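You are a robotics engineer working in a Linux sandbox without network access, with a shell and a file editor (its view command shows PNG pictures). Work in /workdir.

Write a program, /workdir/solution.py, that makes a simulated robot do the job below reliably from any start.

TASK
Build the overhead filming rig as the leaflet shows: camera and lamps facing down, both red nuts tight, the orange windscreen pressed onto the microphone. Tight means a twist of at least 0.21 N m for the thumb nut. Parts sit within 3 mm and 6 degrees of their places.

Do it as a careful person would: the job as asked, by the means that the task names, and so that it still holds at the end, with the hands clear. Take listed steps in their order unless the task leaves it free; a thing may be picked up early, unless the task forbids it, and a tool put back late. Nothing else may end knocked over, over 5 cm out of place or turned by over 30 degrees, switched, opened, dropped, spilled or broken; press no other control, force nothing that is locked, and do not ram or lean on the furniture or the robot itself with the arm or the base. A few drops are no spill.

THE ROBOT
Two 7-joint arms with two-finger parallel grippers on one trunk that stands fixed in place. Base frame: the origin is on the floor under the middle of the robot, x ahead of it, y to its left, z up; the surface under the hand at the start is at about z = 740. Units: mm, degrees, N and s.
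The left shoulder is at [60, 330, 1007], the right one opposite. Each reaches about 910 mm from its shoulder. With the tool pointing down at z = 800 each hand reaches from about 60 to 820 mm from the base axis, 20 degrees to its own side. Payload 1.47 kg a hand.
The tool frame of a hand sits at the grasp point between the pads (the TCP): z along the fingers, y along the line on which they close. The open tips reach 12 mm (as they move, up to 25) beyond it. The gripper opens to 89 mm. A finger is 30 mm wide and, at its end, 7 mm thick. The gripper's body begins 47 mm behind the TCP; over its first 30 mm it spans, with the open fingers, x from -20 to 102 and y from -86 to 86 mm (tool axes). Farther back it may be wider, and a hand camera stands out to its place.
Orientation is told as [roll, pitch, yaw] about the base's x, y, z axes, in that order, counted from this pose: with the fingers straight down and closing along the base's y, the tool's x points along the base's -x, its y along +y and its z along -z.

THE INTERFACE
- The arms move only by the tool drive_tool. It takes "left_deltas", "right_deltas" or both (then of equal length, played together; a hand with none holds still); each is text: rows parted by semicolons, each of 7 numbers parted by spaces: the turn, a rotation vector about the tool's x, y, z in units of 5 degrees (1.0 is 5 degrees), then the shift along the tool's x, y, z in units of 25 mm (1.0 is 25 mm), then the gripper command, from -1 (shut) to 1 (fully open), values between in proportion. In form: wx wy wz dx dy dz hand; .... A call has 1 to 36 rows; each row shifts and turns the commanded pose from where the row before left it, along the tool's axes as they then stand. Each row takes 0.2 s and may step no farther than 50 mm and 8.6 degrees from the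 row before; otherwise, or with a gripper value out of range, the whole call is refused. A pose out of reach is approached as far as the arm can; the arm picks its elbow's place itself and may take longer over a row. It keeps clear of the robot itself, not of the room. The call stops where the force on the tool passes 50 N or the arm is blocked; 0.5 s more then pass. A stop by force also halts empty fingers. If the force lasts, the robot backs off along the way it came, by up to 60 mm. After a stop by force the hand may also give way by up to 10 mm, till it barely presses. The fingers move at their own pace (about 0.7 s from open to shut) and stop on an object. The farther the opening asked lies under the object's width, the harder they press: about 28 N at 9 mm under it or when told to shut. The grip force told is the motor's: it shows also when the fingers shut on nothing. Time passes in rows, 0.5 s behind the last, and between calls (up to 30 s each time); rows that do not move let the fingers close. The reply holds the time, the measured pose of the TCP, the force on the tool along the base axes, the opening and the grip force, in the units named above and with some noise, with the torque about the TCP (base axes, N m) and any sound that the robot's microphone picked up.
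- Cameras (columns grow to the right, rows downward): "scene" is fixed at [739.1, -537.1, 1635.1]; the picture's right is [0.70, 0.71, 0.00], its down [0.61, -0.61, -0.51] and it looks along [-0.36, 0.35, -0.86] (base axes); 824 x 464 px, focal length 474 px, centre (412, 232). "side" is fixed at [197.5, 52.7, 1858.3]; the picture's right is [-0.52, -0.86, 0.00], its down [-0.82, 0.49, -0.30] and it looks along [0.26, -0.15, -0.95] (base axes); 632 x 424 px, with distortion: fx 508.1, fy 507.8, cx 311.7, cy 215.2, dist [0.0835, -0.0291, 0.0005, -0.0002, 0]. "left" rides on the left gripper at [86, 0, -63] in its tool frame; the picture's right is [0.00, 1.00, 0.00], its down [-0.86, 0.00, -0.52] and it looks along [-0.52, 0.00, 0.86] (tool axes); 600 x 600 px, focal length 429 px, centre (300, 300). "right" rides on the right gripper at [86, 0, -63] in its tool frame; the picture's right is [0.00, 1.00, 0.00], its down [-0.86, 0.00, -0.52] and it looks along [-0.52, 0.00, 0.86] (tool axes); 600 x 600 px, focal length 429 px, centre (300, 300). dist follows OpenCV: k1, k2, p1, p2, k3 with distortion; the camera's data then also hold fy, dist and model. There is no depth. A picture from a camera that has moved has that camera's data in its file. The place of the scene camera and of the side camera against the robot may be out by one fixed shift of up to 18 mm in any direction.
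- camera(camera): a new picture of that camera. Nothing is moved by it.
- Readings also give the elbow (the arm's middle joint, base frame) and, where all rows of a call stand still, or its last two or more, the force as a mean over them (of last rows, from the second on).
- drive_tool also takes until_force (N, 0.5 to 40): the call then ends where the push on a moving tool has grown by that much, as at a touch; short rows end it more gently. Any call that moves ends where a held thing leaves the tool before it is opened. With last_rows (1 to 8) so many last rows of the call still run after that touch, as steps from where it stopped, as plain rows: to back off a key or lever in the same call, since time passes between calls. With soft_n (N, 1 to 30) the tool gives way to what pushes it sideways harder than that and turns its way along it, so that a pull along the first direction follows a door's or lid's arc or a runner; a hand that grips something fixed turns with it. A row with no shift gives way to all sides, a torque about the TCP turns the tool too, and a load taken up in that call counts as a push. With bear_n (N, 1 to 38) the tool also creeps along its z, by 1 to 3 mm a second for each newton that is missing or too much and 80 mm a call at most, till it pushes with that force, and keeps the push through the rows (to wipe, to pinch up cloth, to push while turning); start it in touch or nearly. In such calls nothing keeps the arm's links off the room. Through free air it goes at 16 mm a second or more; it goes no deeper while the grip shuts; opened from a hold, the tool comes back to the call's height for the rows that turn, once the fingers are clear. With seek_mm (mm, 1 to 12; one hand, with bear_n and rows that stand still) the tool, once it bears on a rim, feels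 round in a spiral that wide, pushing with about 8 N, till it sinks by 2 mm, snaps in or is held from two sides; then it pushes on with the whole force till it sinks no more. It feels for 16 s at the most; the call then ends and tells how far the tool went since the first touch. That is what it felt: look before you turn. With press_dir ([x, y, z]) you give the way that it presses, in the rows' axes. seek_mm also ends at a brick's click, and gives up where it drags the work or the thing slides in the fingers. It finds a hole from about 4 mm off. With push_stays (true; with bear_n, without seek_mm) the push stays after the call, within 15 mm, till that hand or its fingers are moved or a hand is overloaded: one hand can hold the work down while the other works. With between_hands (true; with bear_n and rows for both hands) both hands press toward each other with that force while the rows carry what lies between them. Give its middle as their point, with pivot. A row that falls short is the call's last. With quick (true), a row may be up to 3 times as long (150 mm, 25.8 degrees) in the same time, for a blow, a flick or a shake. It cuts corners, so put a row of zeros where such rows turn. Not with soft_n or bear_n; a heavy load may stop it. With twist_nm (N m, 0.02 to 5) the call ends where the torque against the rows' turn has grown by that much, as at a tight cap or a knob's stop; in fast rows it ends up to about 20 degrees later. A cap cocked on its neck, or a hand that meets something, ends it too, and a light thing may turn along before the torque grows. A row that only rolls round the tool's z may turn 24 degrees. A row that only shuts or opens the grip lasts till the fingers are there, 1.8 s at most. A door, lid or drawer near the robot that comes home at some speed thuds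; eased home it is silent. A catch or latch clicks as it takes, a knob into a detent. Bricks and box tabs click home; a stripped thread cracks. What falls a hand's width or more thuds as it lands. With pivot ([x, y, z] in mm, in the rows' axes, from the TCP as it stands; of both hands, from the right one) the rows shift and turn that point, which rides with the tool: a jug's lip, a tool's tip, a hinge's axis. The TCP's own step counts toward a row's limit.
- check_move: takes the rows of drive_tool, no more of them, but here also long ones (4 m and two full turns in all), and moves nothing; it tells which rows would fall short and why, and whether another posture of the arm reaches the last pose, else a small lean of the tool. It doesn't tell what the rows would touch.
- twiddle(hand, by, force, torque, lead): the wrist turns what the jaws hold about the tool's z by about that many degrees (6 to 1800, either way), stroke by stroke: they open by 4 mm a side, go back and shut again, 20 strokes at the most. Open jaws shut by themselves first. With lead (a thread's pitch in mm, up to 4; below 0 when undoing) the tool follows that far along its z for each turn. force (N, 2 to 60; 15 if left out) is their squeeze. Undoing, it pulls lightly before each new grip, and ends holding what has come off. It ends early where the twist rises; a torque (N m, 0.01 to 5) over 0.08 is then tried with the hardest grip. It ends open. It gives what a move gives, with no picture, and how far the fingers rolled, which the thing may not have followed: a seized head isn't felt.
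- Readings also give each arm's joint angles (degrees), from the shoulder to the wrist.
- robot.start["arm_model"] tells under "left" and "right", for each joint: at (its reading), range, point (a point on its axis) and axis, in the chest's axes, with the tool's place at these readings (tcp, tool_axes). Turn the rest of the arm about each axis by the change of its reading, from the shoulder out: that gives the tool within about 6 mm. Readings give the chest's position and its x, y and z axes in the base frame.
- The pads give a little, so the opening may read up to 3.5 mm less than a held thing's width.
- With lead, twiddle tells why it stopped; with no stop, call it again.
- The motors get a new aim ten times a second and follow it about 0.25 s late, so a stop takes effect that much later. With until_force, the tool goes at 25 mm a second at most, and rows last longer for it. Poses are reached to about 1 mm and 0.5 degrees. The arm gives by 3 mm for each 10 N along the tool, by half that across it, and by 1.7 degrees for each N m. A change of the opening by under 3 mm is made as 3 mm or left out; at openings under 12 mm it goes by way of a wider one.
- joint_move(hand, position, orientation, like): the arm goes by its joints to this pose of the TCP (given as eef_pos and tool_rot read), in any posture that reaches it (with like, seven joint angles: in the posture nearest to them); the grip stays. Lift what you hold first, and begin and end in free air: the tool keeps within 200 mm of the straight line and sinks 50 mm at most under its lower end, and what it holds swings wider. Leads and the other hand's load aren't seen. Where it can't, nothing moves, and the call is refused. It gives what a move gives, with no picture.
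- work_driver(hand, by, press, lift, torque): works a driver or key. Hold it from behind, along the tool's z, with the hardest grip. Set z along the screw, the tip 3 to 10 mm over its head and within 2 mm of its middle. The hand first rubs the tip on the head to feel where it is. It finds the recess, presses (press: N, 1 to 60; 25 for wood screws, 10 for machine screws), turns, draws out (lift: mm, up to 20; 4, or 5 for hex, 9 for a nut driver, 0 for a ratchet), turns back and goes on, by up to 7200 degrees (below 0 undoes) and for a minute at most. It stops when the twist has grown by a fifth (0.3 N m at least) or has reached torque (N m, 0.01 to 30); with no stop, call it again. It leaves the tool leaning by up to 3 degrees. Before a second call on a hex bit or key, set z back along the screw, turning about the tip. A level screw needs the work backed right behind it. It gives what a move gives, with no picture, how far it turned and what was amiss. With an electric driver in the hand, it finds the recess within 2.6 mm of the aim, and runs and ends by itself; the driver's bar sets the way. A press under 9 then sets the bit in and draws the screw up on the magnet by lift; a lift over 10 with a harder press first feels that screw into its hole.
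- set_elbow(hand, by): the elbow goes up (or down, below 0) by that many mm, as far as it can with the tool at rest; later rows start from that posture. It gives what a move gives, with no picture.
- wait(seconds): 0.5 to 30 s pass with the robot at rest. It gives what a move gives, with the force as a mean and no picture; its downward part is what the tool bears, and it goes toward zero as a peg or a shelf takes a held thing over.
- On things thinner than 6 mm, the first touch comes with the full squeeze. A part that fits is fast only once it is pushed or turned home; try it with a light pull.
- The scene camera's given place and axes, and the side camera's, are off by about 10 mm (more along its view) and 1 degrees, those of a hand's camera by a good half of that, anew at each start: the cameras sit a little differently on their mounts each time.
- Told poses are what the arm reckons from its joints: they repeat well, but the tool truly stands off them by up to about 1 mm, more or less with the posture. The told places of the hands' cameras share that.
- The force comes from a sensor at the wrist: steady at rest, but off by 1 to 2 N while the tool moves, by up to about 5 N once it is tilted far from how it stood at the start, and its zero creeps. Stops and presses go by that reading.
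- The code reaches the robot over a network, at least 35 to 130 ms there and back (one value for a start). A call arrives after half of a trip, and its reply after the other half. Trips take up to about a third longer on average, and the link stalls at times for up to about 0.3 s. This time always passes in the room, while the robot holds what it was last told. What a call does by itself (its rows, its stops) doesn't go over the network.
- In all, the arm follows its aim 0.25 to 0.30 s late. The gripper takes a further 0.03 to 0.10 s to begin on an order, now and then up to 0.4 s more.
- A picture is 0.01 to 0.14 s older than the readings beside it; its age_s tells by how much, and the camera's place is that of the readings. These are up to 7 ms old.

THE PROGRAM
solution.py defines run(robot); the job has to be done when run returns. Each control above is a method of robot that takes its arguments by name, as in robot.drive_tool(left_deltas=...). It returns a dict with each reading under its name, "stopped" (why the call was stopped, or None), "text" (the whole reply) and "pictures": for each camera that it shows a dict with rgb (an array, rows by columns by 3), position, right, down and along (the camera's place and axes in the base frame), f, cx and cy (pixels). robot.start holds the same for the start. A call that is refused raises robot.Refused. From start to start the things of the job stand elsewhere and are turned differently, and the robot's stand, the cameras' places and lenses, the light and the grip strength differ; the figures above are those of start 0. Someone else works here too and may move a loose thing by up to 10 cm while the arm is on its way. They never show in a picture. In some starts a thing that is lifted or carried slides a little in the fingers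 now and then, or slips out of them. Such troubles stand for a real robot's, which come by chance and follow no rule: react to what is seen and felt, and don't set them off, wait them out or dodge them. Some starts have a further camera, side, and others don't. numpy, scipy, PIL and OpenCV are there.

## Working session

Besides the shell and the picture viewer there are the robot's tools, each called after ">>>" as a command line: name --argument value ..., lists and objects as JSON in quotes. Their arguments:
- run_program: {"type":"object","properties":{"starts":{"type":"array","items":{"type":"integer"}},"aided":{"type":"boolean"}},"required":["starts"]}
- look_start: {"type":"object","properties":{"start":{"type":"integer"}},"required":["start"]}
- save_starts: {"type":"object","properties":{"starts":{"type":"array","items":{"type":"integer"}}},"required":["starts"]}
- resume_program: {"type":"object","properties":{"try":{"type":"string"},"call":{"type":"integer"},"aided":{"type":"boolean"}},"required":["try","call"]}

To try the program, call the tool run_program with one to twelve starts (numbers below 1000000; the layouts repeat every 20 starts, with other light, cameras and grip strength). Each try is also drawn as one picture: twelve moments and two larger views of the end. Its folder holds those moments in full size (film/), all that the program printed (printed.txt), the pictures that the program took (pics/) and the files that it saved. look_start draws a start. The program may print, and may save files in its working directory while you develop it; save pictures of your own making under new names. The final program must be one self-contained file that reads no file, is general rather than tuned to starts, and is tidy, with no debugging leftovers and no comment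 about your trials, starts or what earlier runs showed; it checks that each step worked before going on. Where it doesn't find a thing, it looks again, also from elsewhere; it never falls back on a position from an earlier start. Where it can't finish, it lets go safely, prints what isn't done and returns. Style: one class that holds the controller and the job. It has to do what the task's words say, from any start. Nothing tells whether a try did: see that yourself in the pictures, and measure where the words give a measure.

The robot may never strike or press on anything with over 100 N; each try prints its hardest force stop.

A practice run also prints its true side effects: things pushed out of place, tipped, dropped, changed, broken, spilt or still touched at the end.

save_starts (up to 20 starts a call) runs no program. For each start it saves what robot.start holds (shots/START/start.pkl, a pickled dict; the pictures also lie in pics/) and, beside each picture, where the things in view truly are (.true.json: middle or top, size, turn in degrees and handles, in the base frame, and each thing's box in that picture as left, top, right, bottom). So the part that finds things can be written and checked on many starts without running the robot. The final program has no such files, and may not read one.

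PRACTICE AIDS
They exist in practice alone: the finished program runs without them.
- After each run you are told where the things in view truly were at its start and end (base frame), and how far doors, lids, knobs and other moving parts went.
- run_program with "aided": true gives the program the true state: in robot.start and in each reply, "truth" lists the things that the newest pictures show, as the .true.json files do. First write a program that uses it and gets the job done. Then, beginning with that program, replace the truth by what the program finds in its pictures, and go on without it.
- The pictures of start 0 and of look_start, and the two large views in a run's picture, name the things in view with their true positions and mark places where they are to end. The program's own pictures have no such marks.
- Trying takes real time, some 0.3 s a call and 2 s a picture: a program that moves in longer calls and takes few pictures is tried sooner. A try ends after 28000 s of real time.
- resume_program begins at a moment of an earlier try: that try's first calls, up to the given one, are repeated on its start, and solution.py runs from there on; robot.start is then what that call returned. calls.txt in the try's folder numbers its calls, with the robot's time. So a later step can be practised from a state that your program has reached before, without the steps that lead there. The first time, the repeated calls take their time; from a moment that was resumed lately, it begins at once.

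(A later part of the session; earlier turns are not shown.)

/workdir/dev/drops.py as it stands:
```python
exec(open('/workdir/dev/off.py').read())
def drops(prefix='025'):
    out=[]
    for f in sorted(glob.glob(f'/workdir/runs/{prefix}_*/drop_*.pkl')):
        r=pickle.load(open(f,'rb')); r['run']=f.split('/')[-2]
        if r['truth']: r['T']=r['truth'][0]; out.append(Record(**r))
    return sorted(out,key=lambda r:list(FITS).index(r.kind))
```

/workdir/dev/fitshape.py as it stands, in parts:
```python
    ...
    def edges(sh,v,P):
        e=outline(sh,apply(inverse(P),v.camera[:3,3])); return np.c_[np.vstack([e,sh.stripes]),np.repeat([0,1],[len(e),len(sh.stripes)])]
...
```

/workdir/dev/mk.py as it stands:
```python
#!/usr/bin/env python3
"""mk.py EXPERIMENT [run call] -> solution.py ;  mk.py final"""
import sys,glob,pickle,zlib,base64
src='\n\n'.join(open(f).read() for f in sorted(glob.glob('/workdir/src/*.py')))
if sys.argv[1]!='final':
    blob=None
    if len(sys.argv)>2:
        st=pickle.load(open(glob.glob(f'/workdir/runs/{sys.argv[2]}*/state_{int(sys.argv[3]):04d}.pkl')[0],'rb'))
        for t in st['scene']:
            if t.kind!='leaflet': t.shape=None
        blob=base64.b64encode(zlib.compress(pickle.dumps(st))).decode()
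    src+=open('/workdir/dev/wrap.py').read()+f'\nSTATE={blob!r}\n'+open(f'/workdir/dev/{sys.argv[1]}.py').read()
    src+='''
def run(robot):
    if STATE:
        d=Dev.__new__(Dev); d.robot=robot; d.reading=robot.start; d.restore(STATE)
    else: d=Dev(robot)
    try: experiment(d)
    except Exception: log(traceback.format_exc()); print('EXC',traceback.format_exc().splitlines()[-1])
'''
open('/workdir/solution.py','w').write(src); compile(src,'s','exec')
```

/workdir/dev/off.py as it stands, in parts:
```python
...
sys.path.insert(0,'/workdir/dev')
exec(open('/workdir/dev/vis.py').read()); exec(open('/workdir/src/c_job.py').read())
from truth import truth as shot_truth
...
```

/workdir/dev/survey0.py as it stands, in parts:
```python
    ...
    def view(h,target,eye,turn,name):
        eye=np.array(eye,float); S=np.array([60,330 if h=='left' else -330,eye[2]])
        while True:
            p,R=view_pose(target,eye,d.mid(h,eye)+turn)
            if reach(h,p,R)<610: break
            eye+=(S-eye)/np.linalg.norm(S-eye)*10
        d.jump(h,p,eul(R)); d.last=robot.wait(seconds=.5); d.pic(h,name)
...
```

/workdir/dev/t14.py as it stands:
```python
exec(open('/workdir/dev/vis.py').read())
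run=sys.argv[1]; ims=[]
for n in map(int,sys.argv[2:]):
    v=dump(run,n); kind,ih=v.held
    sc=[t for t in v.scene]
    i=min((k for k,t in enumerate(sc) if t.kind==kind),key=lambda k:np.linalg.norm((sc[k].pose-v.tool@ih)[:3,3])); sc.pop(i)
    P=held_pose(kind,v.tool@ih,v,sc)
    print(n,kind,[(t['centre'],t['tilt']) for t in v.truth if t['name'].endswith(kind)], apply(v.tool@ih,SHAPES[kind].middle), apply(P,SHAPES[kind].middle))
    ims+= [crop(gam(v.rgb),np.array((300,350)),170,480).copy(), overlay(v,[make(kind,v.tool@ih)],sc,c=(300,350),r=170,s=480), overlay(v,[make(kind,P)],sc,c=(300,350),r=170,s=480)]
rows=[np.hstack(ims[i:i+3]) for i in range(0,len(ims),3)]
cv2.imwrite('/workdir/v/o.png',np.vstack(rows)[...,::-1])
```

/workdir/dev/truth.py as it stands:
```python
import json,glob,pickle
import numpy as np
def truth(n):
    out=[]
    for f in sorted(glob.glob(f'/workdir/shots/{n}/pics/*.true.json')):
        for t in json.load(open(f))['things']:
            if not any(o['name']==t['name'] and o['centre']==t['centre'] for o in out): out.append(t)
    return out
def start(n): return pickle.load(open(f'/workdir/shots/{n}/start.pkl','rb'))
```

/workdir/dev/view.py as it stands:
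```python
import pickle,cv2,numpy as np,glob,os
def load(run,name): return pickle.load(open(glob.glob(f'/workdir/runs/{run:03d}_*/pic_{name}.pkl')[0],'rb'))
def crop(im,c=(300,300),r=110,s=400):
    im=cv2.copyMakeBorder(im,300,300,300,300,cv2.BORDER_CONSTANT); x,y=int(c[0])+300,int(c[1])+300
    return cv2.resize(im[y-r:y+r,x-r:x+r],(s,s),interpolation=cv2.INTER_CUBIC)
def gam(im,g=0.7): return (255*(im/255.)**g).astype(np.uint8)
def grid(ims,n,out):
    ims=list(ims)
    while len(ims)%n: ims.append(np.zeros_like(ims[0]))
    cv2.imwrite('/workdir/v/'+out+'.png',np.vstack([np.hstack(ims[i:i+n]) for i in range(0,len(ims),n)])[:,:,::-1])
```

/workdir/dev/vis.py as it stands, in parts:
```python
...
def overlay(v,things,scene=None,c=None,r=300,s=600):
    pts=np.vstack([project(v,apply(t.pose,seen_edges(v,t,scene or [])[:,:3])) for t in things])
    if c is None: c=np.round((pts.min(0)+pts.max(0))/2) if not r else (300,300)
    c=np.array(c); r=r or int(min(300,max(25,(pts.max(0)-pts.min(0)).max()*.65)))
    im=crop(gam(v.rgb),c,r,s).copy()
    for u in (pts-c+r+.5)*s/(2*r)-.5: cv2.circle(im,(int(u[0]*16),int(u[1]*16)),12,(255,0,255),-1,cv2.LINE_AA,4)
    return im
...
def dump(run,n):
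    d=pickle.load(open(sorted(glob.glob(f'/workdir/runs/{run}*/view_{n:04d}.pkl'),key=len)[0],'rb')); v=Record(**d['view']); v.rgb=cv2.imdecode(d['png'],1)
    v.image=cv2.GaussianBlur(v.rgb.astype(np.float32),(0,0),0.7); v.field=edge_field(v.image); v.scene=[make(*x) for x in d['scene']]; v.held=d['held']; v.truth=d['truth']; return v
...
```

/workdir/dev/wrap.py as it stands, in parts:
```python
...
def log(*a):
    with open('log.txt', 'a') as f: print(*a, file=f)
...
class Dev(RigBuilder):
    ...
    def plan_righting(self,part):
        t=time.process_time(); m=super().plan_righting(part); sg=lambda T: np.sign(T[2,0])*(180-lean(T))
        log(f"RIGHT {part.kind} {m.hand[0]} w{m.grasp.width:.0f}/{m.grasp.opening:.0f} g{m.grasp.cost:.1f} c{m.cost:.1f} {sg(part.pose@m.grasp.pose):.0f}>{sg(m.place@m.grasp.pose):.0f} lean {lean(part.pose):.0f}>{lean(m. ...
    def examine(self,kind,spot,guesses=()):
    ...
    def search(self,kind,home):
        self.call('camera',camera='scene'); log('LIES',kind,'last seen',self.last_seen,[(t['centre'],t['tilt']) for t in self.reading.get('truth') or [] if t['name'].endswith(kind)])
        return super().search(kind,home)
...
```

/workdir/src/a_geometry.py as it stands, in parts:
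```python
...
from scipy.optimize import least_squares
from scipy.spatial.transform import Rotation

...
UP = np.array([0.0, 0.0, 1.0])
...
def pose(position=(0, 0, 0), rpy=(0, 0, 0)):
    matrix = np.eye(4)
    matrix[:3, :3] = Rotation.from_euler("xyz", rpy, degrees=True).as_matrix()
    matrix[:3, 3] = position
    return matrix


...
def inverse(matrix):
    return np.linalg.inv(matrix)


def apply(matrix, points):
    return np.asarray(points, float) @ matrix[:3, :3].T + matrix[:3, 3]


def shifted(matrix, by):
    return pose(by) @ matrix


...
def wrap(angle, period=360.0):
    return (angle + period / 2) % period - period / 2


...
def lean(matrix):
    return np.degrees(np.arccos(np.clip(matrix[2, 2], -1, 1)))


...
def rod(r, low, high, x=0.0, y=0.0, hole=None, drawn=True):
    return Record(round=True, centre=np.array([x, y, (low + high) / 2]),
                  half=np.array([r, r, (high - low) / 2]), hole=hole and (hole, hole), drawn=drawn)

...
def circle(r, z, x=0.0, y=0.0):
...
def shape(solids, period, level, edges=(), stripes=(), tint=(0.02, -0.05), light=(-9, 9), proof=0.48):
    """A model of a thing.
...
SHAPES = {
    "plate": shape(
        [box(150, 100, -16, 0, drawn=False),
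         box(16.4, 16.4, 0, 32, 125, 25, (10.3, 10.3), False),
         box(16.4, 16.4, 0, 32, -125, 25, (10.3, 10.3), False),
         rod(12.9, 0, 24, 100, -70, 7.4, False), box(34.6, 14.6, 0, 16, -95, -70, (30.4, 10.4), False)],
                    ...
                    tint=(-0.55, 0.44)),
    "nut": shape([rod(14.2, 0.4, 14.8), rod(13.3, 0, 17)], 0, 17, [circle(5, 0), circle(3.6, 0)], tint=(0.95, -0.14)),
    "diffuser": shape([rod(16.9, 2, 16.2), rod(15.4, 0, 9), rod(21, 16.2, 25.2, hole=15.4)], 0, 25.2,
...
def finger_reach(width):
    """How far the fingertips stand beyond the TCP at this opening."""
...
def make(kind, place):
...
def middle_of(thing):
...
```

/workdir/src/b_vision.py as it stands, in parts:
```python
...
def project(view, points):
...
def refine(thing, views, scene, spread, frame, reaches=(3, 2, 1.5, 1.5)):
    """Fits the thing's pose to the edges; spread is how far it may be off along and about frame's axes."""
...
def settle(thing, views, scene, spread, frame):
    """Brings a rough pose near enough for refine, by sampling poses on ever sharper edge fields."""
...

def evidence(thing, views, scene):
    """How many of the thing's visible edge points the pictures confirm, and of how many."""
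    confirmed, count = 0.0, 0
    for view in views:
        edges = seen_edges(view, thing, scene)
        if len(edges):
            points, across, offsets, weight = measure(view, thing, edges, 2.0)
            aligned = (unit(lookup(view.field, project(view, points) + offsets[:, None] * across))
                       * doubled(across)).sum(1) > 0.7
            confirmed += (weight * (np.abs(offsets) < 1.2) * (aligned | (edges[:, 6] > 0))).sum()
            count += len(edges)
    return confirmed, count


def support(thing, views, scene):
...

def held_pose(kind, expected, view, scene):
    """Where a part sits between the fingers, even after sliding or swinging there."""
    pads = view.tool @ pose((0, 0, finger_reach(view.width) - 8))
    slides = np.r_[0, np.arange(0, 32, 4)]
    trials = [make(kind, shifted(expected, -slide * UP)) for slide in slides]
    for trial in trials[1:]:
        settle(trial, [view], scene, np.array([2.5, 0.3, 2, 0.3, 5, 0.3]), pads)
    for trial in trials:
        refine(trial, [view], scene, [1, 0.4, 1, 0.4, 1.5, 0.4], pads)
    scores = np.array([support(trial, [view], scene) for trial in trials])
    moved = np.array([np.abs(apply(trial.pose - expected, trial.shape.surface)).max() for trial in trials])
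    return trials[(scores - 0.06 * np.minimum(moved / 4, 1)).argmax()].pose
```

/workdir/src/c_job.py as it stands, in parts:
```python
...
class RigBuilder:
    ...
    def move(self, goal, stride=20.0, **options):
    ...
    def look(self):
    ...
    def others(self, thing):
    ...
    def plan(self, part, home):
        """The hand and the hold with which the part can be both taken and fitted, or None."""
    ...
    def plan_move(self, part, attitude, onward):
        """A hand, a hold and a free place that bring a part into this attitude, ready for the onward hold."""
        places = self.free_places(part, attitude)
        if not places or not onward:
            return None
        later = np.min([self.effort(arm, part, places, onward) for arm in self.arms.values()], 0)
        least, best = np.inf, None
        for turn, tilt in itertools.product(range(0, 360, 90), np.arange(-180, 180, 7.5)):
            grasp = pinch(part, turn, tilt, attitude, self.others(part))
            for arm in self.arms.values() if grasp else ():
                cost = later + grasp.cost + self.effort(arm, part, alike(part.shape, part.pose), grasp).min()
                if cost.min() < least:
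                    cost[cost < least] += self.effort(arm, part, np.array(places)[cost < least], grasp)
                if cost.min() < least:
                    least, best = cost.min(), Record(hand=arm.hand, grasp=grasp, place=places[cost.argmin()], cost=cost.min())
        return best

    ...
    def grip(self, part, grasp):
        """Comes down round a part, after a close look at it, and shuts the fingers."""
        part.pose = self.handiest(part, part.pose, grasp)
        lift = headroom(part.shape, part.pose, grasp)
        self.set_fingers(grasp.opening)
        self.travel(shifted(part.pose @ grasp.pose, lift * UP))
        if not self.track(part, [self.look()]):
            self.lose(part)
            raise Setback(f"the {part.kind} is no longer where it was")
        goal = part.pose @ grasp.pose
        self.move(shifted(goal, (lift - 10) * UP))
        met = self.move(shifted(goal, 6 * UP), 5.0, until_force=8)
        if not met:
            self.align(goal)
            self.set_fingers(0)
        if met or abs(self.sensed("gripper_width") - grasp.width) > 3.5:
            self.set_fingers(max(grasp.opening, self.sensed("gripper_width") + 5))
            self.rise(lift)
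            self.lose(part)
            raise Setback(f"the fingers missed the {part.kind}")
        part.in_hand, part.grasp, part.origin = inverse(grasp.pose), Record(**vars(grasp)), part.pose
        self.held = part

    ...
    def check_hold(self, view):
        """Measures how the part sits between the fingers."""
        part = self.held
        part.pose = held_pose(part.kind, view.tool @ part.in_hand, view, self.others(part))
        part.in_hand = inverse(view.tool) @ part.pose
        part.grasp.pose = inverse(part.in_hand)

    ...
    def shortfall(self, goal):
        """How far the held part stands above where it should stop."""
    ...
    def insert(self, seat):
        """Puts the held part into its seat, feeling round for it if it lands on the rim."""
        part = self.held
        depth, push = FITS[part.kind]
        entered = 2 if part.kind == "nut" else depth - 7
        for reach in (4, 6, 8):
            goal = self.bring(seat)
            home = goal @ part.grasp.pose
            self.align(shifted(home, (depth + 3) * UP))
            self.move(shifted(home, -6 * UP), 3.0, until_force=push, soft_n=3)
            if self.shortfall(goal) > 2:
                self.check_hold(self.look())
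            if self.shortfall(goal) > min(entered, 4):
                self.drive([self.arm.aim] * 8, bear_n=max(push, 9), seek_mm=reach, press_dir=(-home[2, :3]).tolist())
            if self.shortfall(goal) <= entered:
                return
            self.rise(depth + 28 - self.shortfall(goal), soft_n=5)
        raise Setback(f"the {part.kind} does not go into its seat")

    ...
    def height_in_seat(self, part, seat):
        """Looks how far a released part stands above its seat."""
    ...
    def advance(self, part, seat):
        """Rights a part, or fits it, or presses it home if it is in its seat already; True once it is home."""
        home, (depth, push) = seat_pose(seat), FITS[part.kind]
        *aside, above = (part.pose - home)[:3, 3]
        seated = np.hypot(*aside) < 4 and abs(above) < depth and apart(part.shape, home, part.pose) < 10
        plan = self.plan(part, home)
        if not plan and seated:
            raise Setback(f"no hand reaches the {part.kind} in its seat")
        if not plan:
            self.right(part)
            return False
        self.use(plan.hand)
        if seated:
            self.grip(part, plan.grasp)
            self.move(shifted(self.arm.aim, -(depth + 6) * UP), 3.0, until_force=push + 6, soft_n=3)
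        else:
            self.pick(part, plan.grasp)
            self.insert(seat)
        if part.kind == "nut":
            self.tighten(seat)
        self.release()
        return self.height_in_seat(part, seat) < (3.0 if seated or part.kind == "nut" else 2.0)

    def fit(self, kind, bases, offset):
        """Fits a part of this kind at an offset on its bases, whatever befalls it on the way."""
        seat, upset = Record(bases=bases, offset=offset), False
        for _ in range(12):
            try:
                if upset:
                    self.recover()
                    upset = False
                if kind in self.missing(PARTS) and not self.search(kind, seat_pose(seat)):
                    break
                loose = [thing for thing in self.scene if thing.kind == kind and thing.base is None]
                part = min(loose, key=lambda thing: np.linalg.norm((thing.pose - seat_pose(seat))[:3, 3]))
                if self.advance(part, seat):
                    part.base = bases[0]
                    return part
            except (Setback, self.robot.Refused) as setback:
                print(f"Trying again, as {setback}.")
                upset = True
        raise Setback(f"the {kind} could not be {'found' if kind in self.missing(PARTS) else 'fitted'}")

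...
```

```bash
cd /workdir; cat > dev/t17.py <<'E'
exec(open('/workdir/dev/vis.py').read())
R=pickle.load(open('/workdir/dev/held_trials.pkl','rb'))
def err(r,t):
    o=r['o']; return np.linalg.norm(apply(t[2],SHAPES[o['kind']].middle)-o['centre']),abs(lean(t[2])-o['tilt'])
def cls(r):
    o=r['o']; clean=np.linalg.norm(o['err'])<2.8 and abs(o['tilt']-o['lean'])<3
    if r['pert'] is None: return 0 if clean else 3
    return 1 if r['pert'][1]==0 else 2
def test(name,f,show=()):
    bad=[[],[],[],[]]; es=[[],[],[],[]]
    for r in R:
        T=r['T']; top=max(t[3][2] for t in T)
        t=max(T,key=lambda t:f(t,top)); e=err(r,t); es[cls(r)].append(e)
        if e[0]>3.2 or e[1]>4.5: bad[cls(r)].append((r,t,e))
    print(name,[len(b) for b in bad],'big',[int(sum(e[0]>6 or e[1]>8 for _,_,e in b)) for b in bad],[np.mean(e,0).round(2) for e in es[:3]])
    for k in show:
      for r,t,e in bad[k]: o=r['o']; print('  ',k,o['run'],o['n'],o['kind'],r['pert'] and np.round(r['pert'],1),t[0],t[1],np.round(e,1),'hand',round(o['hand']),np.round(t[3]),'best possible',np.round(min((err(r,t) for t in r['T']),key=lambda e:e[0]+e[1]/2),1))
print(np.bincount([cls(r) for r in R]))
ratio=lambda t,top:t[3][2]/(t[3][3]+10)
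tot=lambda t,top:(t[3][2]-.35*t[3][3])/top
for nm,g in (('ratio',ratio),('tot',tot)):
  for a in (.006,.012,.02):
    for b in (.005,.012,.025):
        test(f'{nm} {a} {b}',lambda t,top:g(t,top)-a*np.linalg.norm(t[5])-b*t[6])
E
OMP_NUM_THREADS=1 python3 dev/t17.py
```

```text
[471 162  73  22]
ratio 0.006 0.005 [8, 2, 9, 13] big [1, 0, 4, 6] [array([1.05, 0.47]), array([0.95, 0.57]), array([1.27, 1.52])]
ratio 0.006 0.012 [8, 2, 10, 14] big [1, 0, 5, 6] [array([1.03, 0.47]), array([0.96, 0.55]), array([1.39, 1.71])]
ratio 0.006 0.025 [7, 1, 17, 14] big [1, 0, 8, 6] [array([1.02, 0.45]), array([0.94, 0.47]), array([1.67, 2.58])]
ratio 0.012 0.005 [5, 3, 10, 13] big [0, 0, 4, 6] [array([1.01, 0.48]), array([0.96, 0.61]), array([1.42, 1.51])]
ratio 0.012 0.012 [4, 2, 10, 14] big [0, 0, 5, 6] [array([1.  , 0.46]), array([0.95, 0.55]), array([1.45, 1.67])]
ratio 0.012 0.025 [4, 1, 18, 14] big [0, 0, 10, 6] [array([0.99, 0.44]), array([0.95, 0.48]), array([1.81, 2.73])]
ratio 0.02 0.005 [3, 6, 10, 15] big [0, 2, 4, 6] [array([0.98, 0.48]), array([1.05, 0.62]), array([1.45, 1.54])]
ratio 0.02 0.012 [2, 5, 13, 15] big [0, 2, 5, 6] [array([0.96, 0.45]), array([1.03, 0.6 ]), array([1.66, 1.92])]
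ratio 0.02 0.025 [2, 5, 18, 15] big [0, 2, 11, 6] [array([0.96, 0.44]), array([1.09, 0.5 ]), array([1.91, 2.91])]
tot 0.006 0.005 [9, 3, 9, 13] big [2, 0, 2, 6] [array([1.09, 0.47]), array([0.98, 0.62]), array([1.31, 1.35])]
tot 0.006 0.012 [9, 3, 10, 13] big [2, 0, 3, 6] [array([1.08, 0.47]), array([0.97, 0.61]), array([1.39, 1.46])]
tot 0.006 0.025 [8, 3, 11, 13] big [1, 0, 5, 6] [array([1.04, 0.46]), array([0.97, 0.58]), array([1.35, 1.89])]
tot 0.012 0.005 [8, 3, 9, 13] big [0, 0, 2, 6] [array([1.04, 0.48]), array([0.98, 0.62]), array([1.3 , 1.36])]
tot 0.012 0.012 [8, 3, 9, 13] big [1, 0, 2, 6] [array([1.04, 0.47]), array([0.97, 0.6 ]), array([1.32, 1.4 ])]
tot 0.012 0.025 [8, 3, 11, 13] big [1, 0, 5, 6] [array([1.02, 0.46]), array([0.97, 0.59]), array([1.35, 1.89])]
tot 0.02 0.005 [7, 3, 8, 13] big [0, 0, 2, 6] [array([1.01, 0.48]), array([0.97, 0.63]), array([1.28, 1.36])]
tot 0.02 0.012 [6, 3, 8, 13] big [0, 0, 2, 6] [array([1.  , 0.47]), array([0.97, 0.61]), array([1.28, 1.41])]
tot 0.02 0.025 [5, 3, 14, 14] big [0, 0, 6, 6] [array([1.  , 0.45]), array([0.97, 0.59]), array([1.7 , 2.17])]
```

```bash
cd /workdir; python3 - <<'E'
import re
p='src/a_geometry.py'; s=open(p).read()
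s=s.replace("from scipy.spatial.transform import Rotation","from scipy.spatial import KDTree\nfrom scipy.spatial.transform import Rotation")
open(p,'w').write(s)
p='src/b_vision.py'; s=open(p).read()
s=s.replace('''def evidence(thing, views, scene):
    """How many of the thing's visible edge points the pictures confirm, and of how many."""
    confirmed, count = 0.0, 0
''','''def shares(view, points):
    """For each point, one over the number of those that fall on the same spot of the picture."""
    local = apply(inverse(view.camera), points)
    rays = local[:, :2] / local[:, 2:]
    return 1 / KDTree(rays).query_ball_point(rays, 1.2 / np.abs(local[:, 2]), return_length=True)


def evidence(thing, views, scene):
    """How many of the thing's visible edge points the pictures confirm, and of how many."""
    confirmed, count = 0.0, 0.0
''')
s=s.replace('''            confirmed += (weight * (np.abs(offsets) < 1.2) * (aligned | (edges[:, 6] > 0))).sum()
            count += len(edges)
''','''            share = shares(view, points)
            confirmed += share @ (weight * (np.abs(offsets) < 1.2) * (aligned | (edges[:, 6] > 0)))
            count += share.sum()
''')
i=s.index('def held_pose')
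s=s[:i]+'''def held_pose(kind, taken, latest, view, scene):
    """Where a part sits between the fingers, which may have slid or swung since it was taken or last seen."""
    pads = view.tool @ pose((0, 0, finger_reach(view.width) - 8))
    starts = [(latest, 0, 0.0)] + [(taken, slide, 0.5) for slide in (-6, -3, 0, 3, 6, 9, 12, 16, 20, 25)]
    trials = []
    for place, slide, swing in starts + [(latest, slide, 5.0) for slide in (-5, 0, 5, 10, 15)]:
        trials.append(make(kind, shifted(place, -slide * UP)))
        if swing:
            settle(trials[-1], [view], scene, np.array([1.3 + swing / 4, 0.3, 1.5, 0.3, swing, 0.3]), pads)
        refine(trials[-1], [view], scene, [1, 0.4, 1, 0.4, 0.7 + swing / 6, 0.4], pads)

    def merit(trial):
        changes = [inverse(pads) @ trial.pose @ inverse(place) @ pads for place in (taken, latest)]
        moved = min(np.linalg.norm(change[:3, 3]) + np.degrees(Rotation.from_matrix(change[:3, :3]).magnitude())
                    for change in changes)
        return support(trial, [view], scene) - 0.012 * min(moved, 18)

    return max(trials, key=merit).pose
'''
open(p,'w').write(s)
p='src/c_job.py'; s=open(p).read()
s=s.replace("part.in_hand, part.grasp, part.origin = inverse(grasp.pose), Record(**vars(grasp)), part.pose\n        self.held = part","part.in_hand = part.as_taken = inverse(grasp.pose)\n        self.held, part.grasp, part.origin = part, Record(**vars(grasp)), part.pose")
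s=s.replace("held_pose(part.kind, view.tool @ part.in_hand, view, self.others(part))","held_pose(part.kind, view.tool @ part.as_taken, view.tool @ part.in_hand, view, self.others(part))")
s=s.replace("""            if self.shortfall(goal) > 2:
                self.check_hold(self.look())""","""            if abs(self.shortfall(goal)) > 2:
                self.check_hold(self.look())""")
s=s.replace("""            if self.shortfall(goal) <= entered:
                return
""","""            if -4 < self.shortfall(goal) <= entered:
                return
""")
open(p,'w').write(s)
E
cat dev/t6.py; grep -h "^SHORT" runs/02[67]*/log.txt | awk '$3<-1.5' | sort | uniq -c
```

```text
exec(open('/workdir/dev/drops.py').read())
from multiprocessing import Pool
cv2.setNumThreads(1)
D=drops(); far=sys.argv[1]=='far'
def one(i):
    r=D[i]
    if len(r.near)<2 or r.kind=='bridge': return None
    V=[dump(r.run,n) for n in (r.far if far else r.near)]
    if r.kind=='post' and not far: return None
    scene=V[0].scene; c=np.array(r.T['centre']); rng=np.random.default_rng(i)
    if far: spot=min(stray_spots(SHAPES[r.kind],V,scene,r.at,16),key=lambda s:np.linalg.norm(s-c))
    else: spot=ground(np.array([c+np.r_[rng.uniform(-8,8,2),0]]),scene)[0]
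    t=time.time(); th=stray_part(r.kind,V,scene,spot); t=time.time()-t
    if not th: return f"{i}:{r.kind[:4]} NONE",None
    s=support(th,V,scene); e=middle_of(th)-c; dl=lean(th.pose)-r.T['tilt']
    if r.kind=='battery': dl=min(dl,180-lean(th.pose)-r.T['tilt'],key=abs)
    v=min(V,key=lambda v:np.linalg.norm(project(v,c)-300)); bad=np.linalg.norm(e)>4 or abs(dl)>6
    im=overlay(v,[th],scene,r=0,s=200); cv2.putText(im,f"{i} {s:.2f} {dl:.0f}",(2,12),0,.45,(255,255,0),1)
    return f"{i}{r.kind[:3]} {s:.2f}"+(f" BAD e{np.linalg.norm(e):.0f} dt{dl:.0f} {t:.0f}s" if bad else ''),im if bad else None
idx=[int(a) for a in sys.argv[2:]] or range(len(D))
with Pool(2) as p: R=p.map(one,idx,1)
R=[x for x in R if x]; print(' | '.join(x[0] for x in R)); ims=[x[1] for x in R if x[1] is not None]
while len(ims)%7: ims.append(ims[0]*0)
if ims: cv2.imwrite(f'/workdir/v/{sys.argv[1]}.png',np.vstack([np.hstack(ims[i:i+7]) for i in range(0,len(ims),7)])[...,::-1])
      2 SHORT battery -1.6
      4 SHORT battery -1.7
      1 SHORT battery -2.0
      1 SHORT battery -2.2
      1 SHORT battery -2.4
      3 SHORT battery -2.5
      1 SHORT camera -2.3
      1 SHORT microphone -4.0
      1 SHORT microphone -4.6
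      1 SHORT post -6.0
      2 SHORT recorder -1.7
      1 SHORT recorder -4.8
      1 SHORT recorder -5.8
```

```bash
cd /workdir; python3 - <<'E'
p='src/c_job.py'; s=open(p).read()
s=s.replace("self.move(shifted(home, -6 * UP), 3.0, until_force=push, soft_n=3)","self.move(shifted(home, -12 * UP), 3.0, until_force=push, soft_n=3)")
s=s.replace("if abs(self.shortfall(goal)) > 2:","if not -4 < self.shortfall(goal) <= 2:")
s=s.replace("if -4 < self.shortfall(goal) <= entered:","if -9 < self.shortfall(goal) <= entered:")
s=s.replace("place=places[cost.argmin()], cost=cost.min())","place=places[cost.argmin()])")
open(p,'w').write(s)
p='dev/wrap.py'; s=open(p).read()
s=s.replace(" c{m.cost:.1f}","")
open(p,'w').write(s)
E
sed -i 's/P=held_pose(kind,v.tool@ih,v,sc)/P=held_pose(kind,v.tool@ih,v.tool@ih,v,sc)/' dev/t14.py
OMP_NUM_THREADS=1 python3 dev/t14.py 027_start43 84 142 503 256; (time OMP_NUM_THREADS=1 python3 dev/t6.py near) 2>&1 | tail -5
```

```text
84 recorder [([504.0, -356.0, 810.0], 0)] [ 504.11 -356.2   809.28] [ 503.79 -356.92  807.72]
142 post [([542.0, 342.0, 833.0], 0), ([735.0, 53.0, 901.0], 0)] [734.71  53.34 905.19] [734.9   53.2  900.24]
503 lamp [([555.0, -205.0, 804.0], 0), ([556.0, -281.0, 764.0], 0)] [ 554.42 -206.68  803.74] [ 554.83 -205.22  804.16]
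256 nut [([317.0, 350.0, 752.0], 0), ([316.0, 282.0, 792.0], 0)] [316.77 282.84 793.7 ] [316.04 281.46 795.51]
0mic 0.65 | 1mic 0.60 | 2mic 0.70 | 3mic 0.61 | 4mic 0.65 | 5mic 0.60 | 6rec 0.56 | 7rec 0.55 BAD e11 dt-4 12s | 9rec 0.64 | 10rec 0.67 | 11win 0.62 | 12win 0.60 | 13win 0.68 | 15win 0.71 | 16win 0.54 | 29nut 0.57 | 30nut 0.65 | 32:nut NONE | 33nut 0.70 | 34nut 0.60 | 35nut 0.54 BAD e4 dt-1 3s | 36nut 0.70 | 37dif 0.90 | 38dif 0.70 | 39dif 0.79 | 40dif 0.80 | 41dif 0.85 | 42dif 0.69 | 43dif 0.77 | 44dif 0.73 | 45dif 0.67 | 46dif 0.82 | 47lam 0.63 | 48lam 0.65 | 49lam 0.60 | 50lam 0.71 | 51lam 0.75 | 52lam 0.55 BAD e4 dt14 4s | 53lam 0.68 | 54lam 0.62 | 55lam 0.65 | 56lam 0.61 BAD e55 dt47 4s | 58cam 0.72 | 59cam 0.82 | 60cam 0.82 | 61cam 0.73 | 62cam 0.54 | 63:batt NONE | 64bat 0.63 | 65bat 0.60 | 66bat 0.49 BAD e5 dt-15 10s | 67bat 0.76 | 68bat 0.67

real	2m48.311s
user	5m25.716s
sys	0m0.788s
```

```bash
cd /workdir; for s in 43 58 59; do echo == $s; dev/lg 027_start$s | grep -E "twist_nm|^SEAT nut" | sed -E 's/.*twist_nm.: ([0-9.]+)\}.* p\[([^]]*)\].* T\[([^]]*)\].*J\[[^]]*\](.*)/\1 [\2] [\3]\4/' | awk '{a[NR]=$0} /^SEAT/{for(i=NR-4;i<=NR;i++) print a[i]; print "strokes", NR-last; last=NR}' | cut -c1-170; done; grep -h "^SEAT" runs/027*/log.txt | sed -E 's/\[ +/[/g' | awk '{k=$2; v=$3; n[k]++; s[k]+=v; if(!(k in mx)||v>mx[k])mx[k]=v; if(!(k in mn)||v<mn[k])mn[k]=v} END{for(k in n) print k,n[k],s[k]/n[k],mn[k],mx[k]}'
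```

```text
== 43
0.15 [758.6, 60.4, 956.5] [-0.02, 0.26, -0.02]
0.15 [755.8, 57.3, 955.8] [-0.08, 0.06, -0.05] stopped in row 9 (left hand): the torque grew by the amount asked; the commanded pose is now the measured one
0.33 [754.9, 52.6, 956.6] [0.03, -0.03, 0.0] stopped in row 10 (left hand): the torque grew by the amount asked; the commanded pose is now the measured one
0.33 [754.6, 52.6, 955.6] [0.03, 0.03, 0.07] stopped in row 10 (left hand): the torque grew by the amount asked; the commanded pose is now the measured one
SEAT nut 2.8 [0.64, 0.66, 0.64, 0.64] vs truth [ 0.6 -0.3  3.4] tilt 0/0
strokes 23
0.15 [510.4, 46.5, 953.7] [-0.12, 0.1, 0.04]
0.15 [509.1, 45.6, 952.5] [0.03, 0.13, -0.12] stopped in row 33 (right hand): the torque grew by the amount asked; the commanded pose is now the measured one
0.33 [511.3, 46.0, 953.4] [-0.03, 0.08, -0.06] stopped in row 8 (right hand): the torque grew by the amount asked; the commanded pose is now the measured one
0.33 [511.8, 44.8, 953.4] [-0.04, 0.05, -0.15] stopped in row 5 (right hand): the torque grew by the amount asked; the commanded pose is now the measured one
SEAT nut 2.4 [0.64, 0.66, 0.63, 0.59] vs truth [-1.2 -0.5  2.2] tilt 0/0
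strokes 11
== 58
0.15 [771.5, 119.0, 955.9] [0.21, -0.16, 0.05]
0.15 [769.6, 113.7, 954.6] [-0.13, -0.03, -0.09] stopped in row 5 (left hand): the torque grew by the amount asked; the commanded pose is now the measured one
0.33 [769.0, 113.4, 956.3] [0.05, 0.01, 0.04] stopped in row 14 (left hand): the torque grew by the amount asked; the commanded pose is now the measured one
0.33 [770.1, 113.4, 955.9] [-0.02, 0.0, -0.02] stopped in row 3 (left hand): the torque grew by the amount asked; the commanded pose is now the measured one
SEAT nut 2.8 [0.64, 0.64, 0.67, 0.69] vs truth [0.7 0.9 2.7] tilt 0/0
strokes 25
0.15 [526.8, 84.0, 951.3] [0.11, 0.13, 0.02]
0.15 [526.3, 83.1, 950.9] [0.06, -0.01, -0.09] stopped in row 9 (left hand): the torque grew by the amount asked; the commanded pose is now the measured one
0.33 [526.2, 83.3, 951.3] [0.03, -0.04, -0.16] stopped in row 13 (left hand): the torque grew by the amount asked; the commanded pose is now the measured one
0.33 [526.5, 83.4, 951.4] [0.06, 0.0, -0.26] stopped in row 8 (left hand): the torque grew by the amount asked; the commanded pose is now the measured one
SEAT nut 1.1 [0.56, 0.58, 0.61, 0.43] vs truth [0.5 0.4 1.4] tilt 1/0
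strokes 11
== 59
0.15 [659.9, 95.2, 951.8] [0.02, -0.07, 0.0]
0.15 [659.9, 95.8, 951.1] [0.04, -0.03, -0.11] stopped in row 12 (left hand): the torque grew by the amount asked; the commanded pose is now the measured one
0.33 [660.3, 94.4, 951.9] [0.01, -0.05, 0.07] stopped in row 17 (left hand): the torque grew by the amount asked; the commanded pose is now the measured one
0.33 [660.3, 94.3, 951.7] [0.0, -0.09, -0.06] stopped in row 3 (left hand): the torque grew by the amount asked; the commanded pose is now the measured one
SEAT nut 0.9 [0.63, 0.64, 0.65, 0.61] vs truth [-1.3 -0.7  0.8] tilt 0/0
strokes 11
0.15 [642.9, -152.5, 954.6] [-0.03, -0.12, 0.02]
0.15 [642.4, -152.2, 953.2] [0.04, -0.1, -0.08] stopped in row 35 (right hand): the torque grew by the amount asked; the commanded pose is now the measured one
0.33 [643.1, -154.5, 954.1] [0.04, -0.17, -0.07] stopped in row 19 (right hand): the torque grew by the amount asked; the commanded pose is now the measured one
0.33 [644.2, -154.5, 953.5] [-0.03, -0.12, -0.11] stopped in row 6 (right hand): the torque grew by the amount asked; the commanded pose is now the measured one
SEAT nut 2.7 [0.58, 0.6, 0.6, 0.6] vs truth [-1.1 -0.1  2.7] tilt 0/0
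strokes 11
battery 8 -0.6625 -0.9 -0.3
camera 8 -0.0875 -2.2 0.6
diffuser 16 -0.48125 -0.9 -0.1
nut 16 1.775 0.8 2.9
recorder 8 0.1125 -0.6 0.7
microphone 8 -0.225 -0.6 0.7
bridge 8 -0.0625 -0.9 0.6
lamp 18 1.54444 0.5 6.2
post 16 -0.14375 -0.9 1.1
windscreen 8 1.45 0.9 1.9
```

```bash
cd /workdir; cat > dev/t18.py <<'E'
exec(open('/workdir/dev/vis.py').read())
import re,os
ims=[]
for d in ('027_start43','027_start58','027_start59'):
    L=open(f'/workdir/runs/{d}/log.txt').read().split('\n')
    for i,l in enumerate(L):
        if l.startswith('SEAT nut'):
            n=int(re.search(r'#(\d+)',L[i-1])[1]); v=dump(d,n)
            b=[t for t in v.scene if t.kind=='bridge'][0]
            P=min((b.pose@pose((x,0,8)) for x in (-125,125)),key=lambda P:np.linalg.norm((P-v.tool)[:3,3]))
            sc=[t for t in v.scene if t.kind!='nut']; t=make('nut',P)
            refine(t,[v],sc,[1,1,.01,.01,.01,.01],P)
            c=np.round(project(v,middle_of(t)))
            ims.append(np.vstack([crop(gam(v.rgb),c,60,320),overlay(v,[t],sc,c=c,r=60,s=320)]))
cv2.imwrite('/workdir/v/o.png',np.hstack(ims)[...,::-1])
E
OMP_NUM_THREADS=1 python3 dev/t18.py
```

```text
(no output)
```

View /workdir/v/o.png

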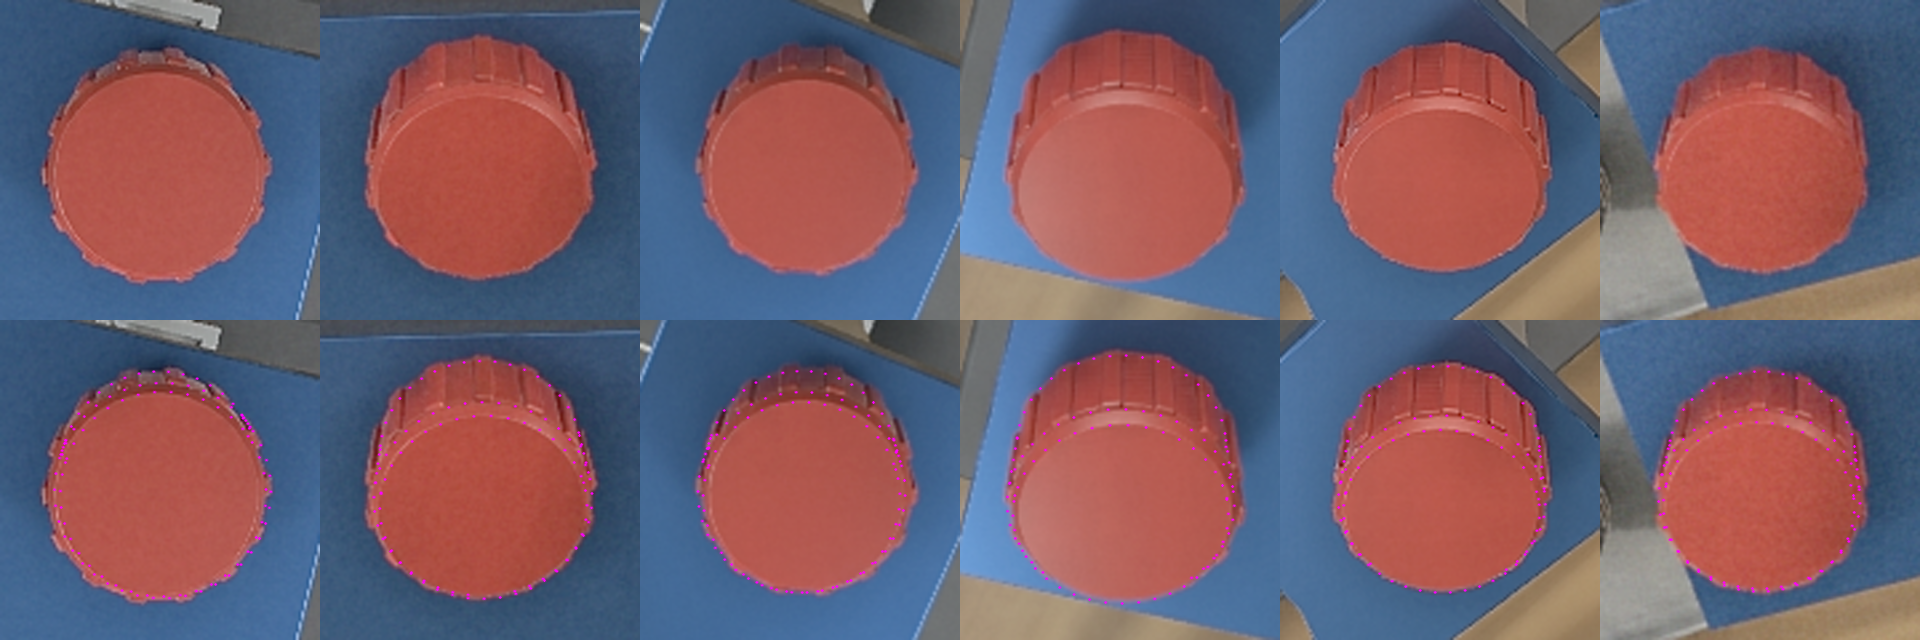

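```bash
cd /workdir; cat > dev/t19.py <<'E'
exec(open('/workdir/dev/vis.py').read())
import re,os
from multiprocessing import Pool
C=[]
for d in sorted(glob.glob('/workdir/runs/02[67]_*')):
    L=open(f'{d}/log.txt').read().split('\n'); d=os.path.basename(d)
    for i,l in enumerate(L):
        if l.startswith('SEAT nut') and 'picture' in L[i-1]:
            n=int(re.search(r'#(\d+)',L[i-1])[1]); v=dump(d,n)
            b=[t for t in v.scene if t.kind=='bridge'][0]
            P=min((b.pose@pose((x,0,8)) for x in (-125,125)),key=lambda P:np.linalg.norm((P-v.tool)[:3,3]))
            C.append((v,P,[t for t in v.scene if t.kind=='bridge']))
def one(a):
    r1,r2,z1=a
    SHAPES['nut']=shape([rod(r1, 0.4, z1), rod(r2, 0, 17)], 0, 17, [circle(5, 0), circle(3.6, 0)], tint=(0.95, -0.14))
    hs=[];ss=[]
    for v,P,sc in C:
        t=make('nut',P); sp=np.array([0.6, 0.6, 2, 0.5, 0.5,0]); settle(t,[v],sc,sp,P); refine(t,[v],sc,sp,P); hs.append(t.pose[2,3]-P[2,3]); ss.append(support(t,[v],sc))
    return a,np.mean(hs).round(2),np.std(hs).round(2),np.max(hs).round(1),np.mean(ss).round(3)
print(len(C))
with Pool(2) as p:
    for r in p.map(one,list(itertools.product((14.2,14.45,14.7),(13.3,13.5,13.7),(14.8,15.4)))): print(*r)
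E
OMP_NUM_THREADS=1 python3 dev/t19.py
```

```text
39
(14.2, 13.3, 14.8) 1.44 1.01 3.6 0.572
(14.2, 13.3, 15.4) 1.35 0.87 3.5 0.605
(14.2, 13.5, 14.8) 0.95 1.01 3.3 0.527
(14.2, 13.5, 15.4) 1.1 0.98 4.0 0.567
(14.2, 13.7, 14.8) 0.71 1.17 4.5 0.5
(14.2, 13.7, 15.4) 0.72 0.96 3.0 0.506
(14.45, 13.3, 14.8) 1.08 0.98 4.2 0.586
(14.45, 13.3, 15.4) 0.62 0.9 2.9 0.613
(14.45, 13.5, 14.8) 0.63 0.91 3.3 0.565
(14.45, 13.5, 15.4) 0.37 0.89 3.3 0.595
(14.45, 13.7, 14.8) 0.22 0.96 3.2 0.522
(14.45, 13.7, 15.4) 0.15 0.89 3.2 0.548
(14.7, 13.3, 14.8) 0.37 0.8 2.9 0.606
(14.7, 13.3, 15.4) -0.09 0.81 3.0 0.581
(14.7, 13.5, 14.8) 0.03 0.86 3.3 0.587
(14.7, 13.5, 15.4) -0.34 0.85 3.1 0.56
(14.7, 13.7, 14.8) -0.3 0.9 3.5 0.526
(14.7, 13.7, 15.4) -0.49 0.92 3.9 0.501
```

```bash
cd /workdir; python3 - <<'E'
p='src/a_geometry.py'; s=open(p).read()
s=s.replace("rod(14.2, 0.4, 14.8), rod(13.3, 0, 17)","rod(14.6, 0.4, 15.1), rod(13.3, 0, 17)")
open(p,'w').write(s)
p='src/c_job.py'; s=open(p).read()
s=s.replace("""            self.grip(part, plan.grasp)
            self.move(shifted(self.arm.aim, -(depth + 6) * UP), 3.0, until_force=push + 6, soft_n=3)
""","""            self.grip(part, plan.grasp)
            self.move(shifted(self.arm.aim, -(depth + 6) * UP), 3.0, until_force=push + 6, soft_n=3)
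            seat.presses += 1
""")
s=s.replace("""        return self.height_in_seat(part, seat) < (3.0 if seated or part.kind == "nut" else 2.0)""","""        return self.height_in_seat(part, seat) < (4.0 if part.kind == "nut" else 2.0) + 0.7 * seat.presses""")
s=s.replace("Record(bases=bases, offset=offset), False","Record(bases=bases, offset=offset, presses=0), False")
open(p,'w').write(s)
E
python3 dev/mk.py e5
```

```text
(no output)
```

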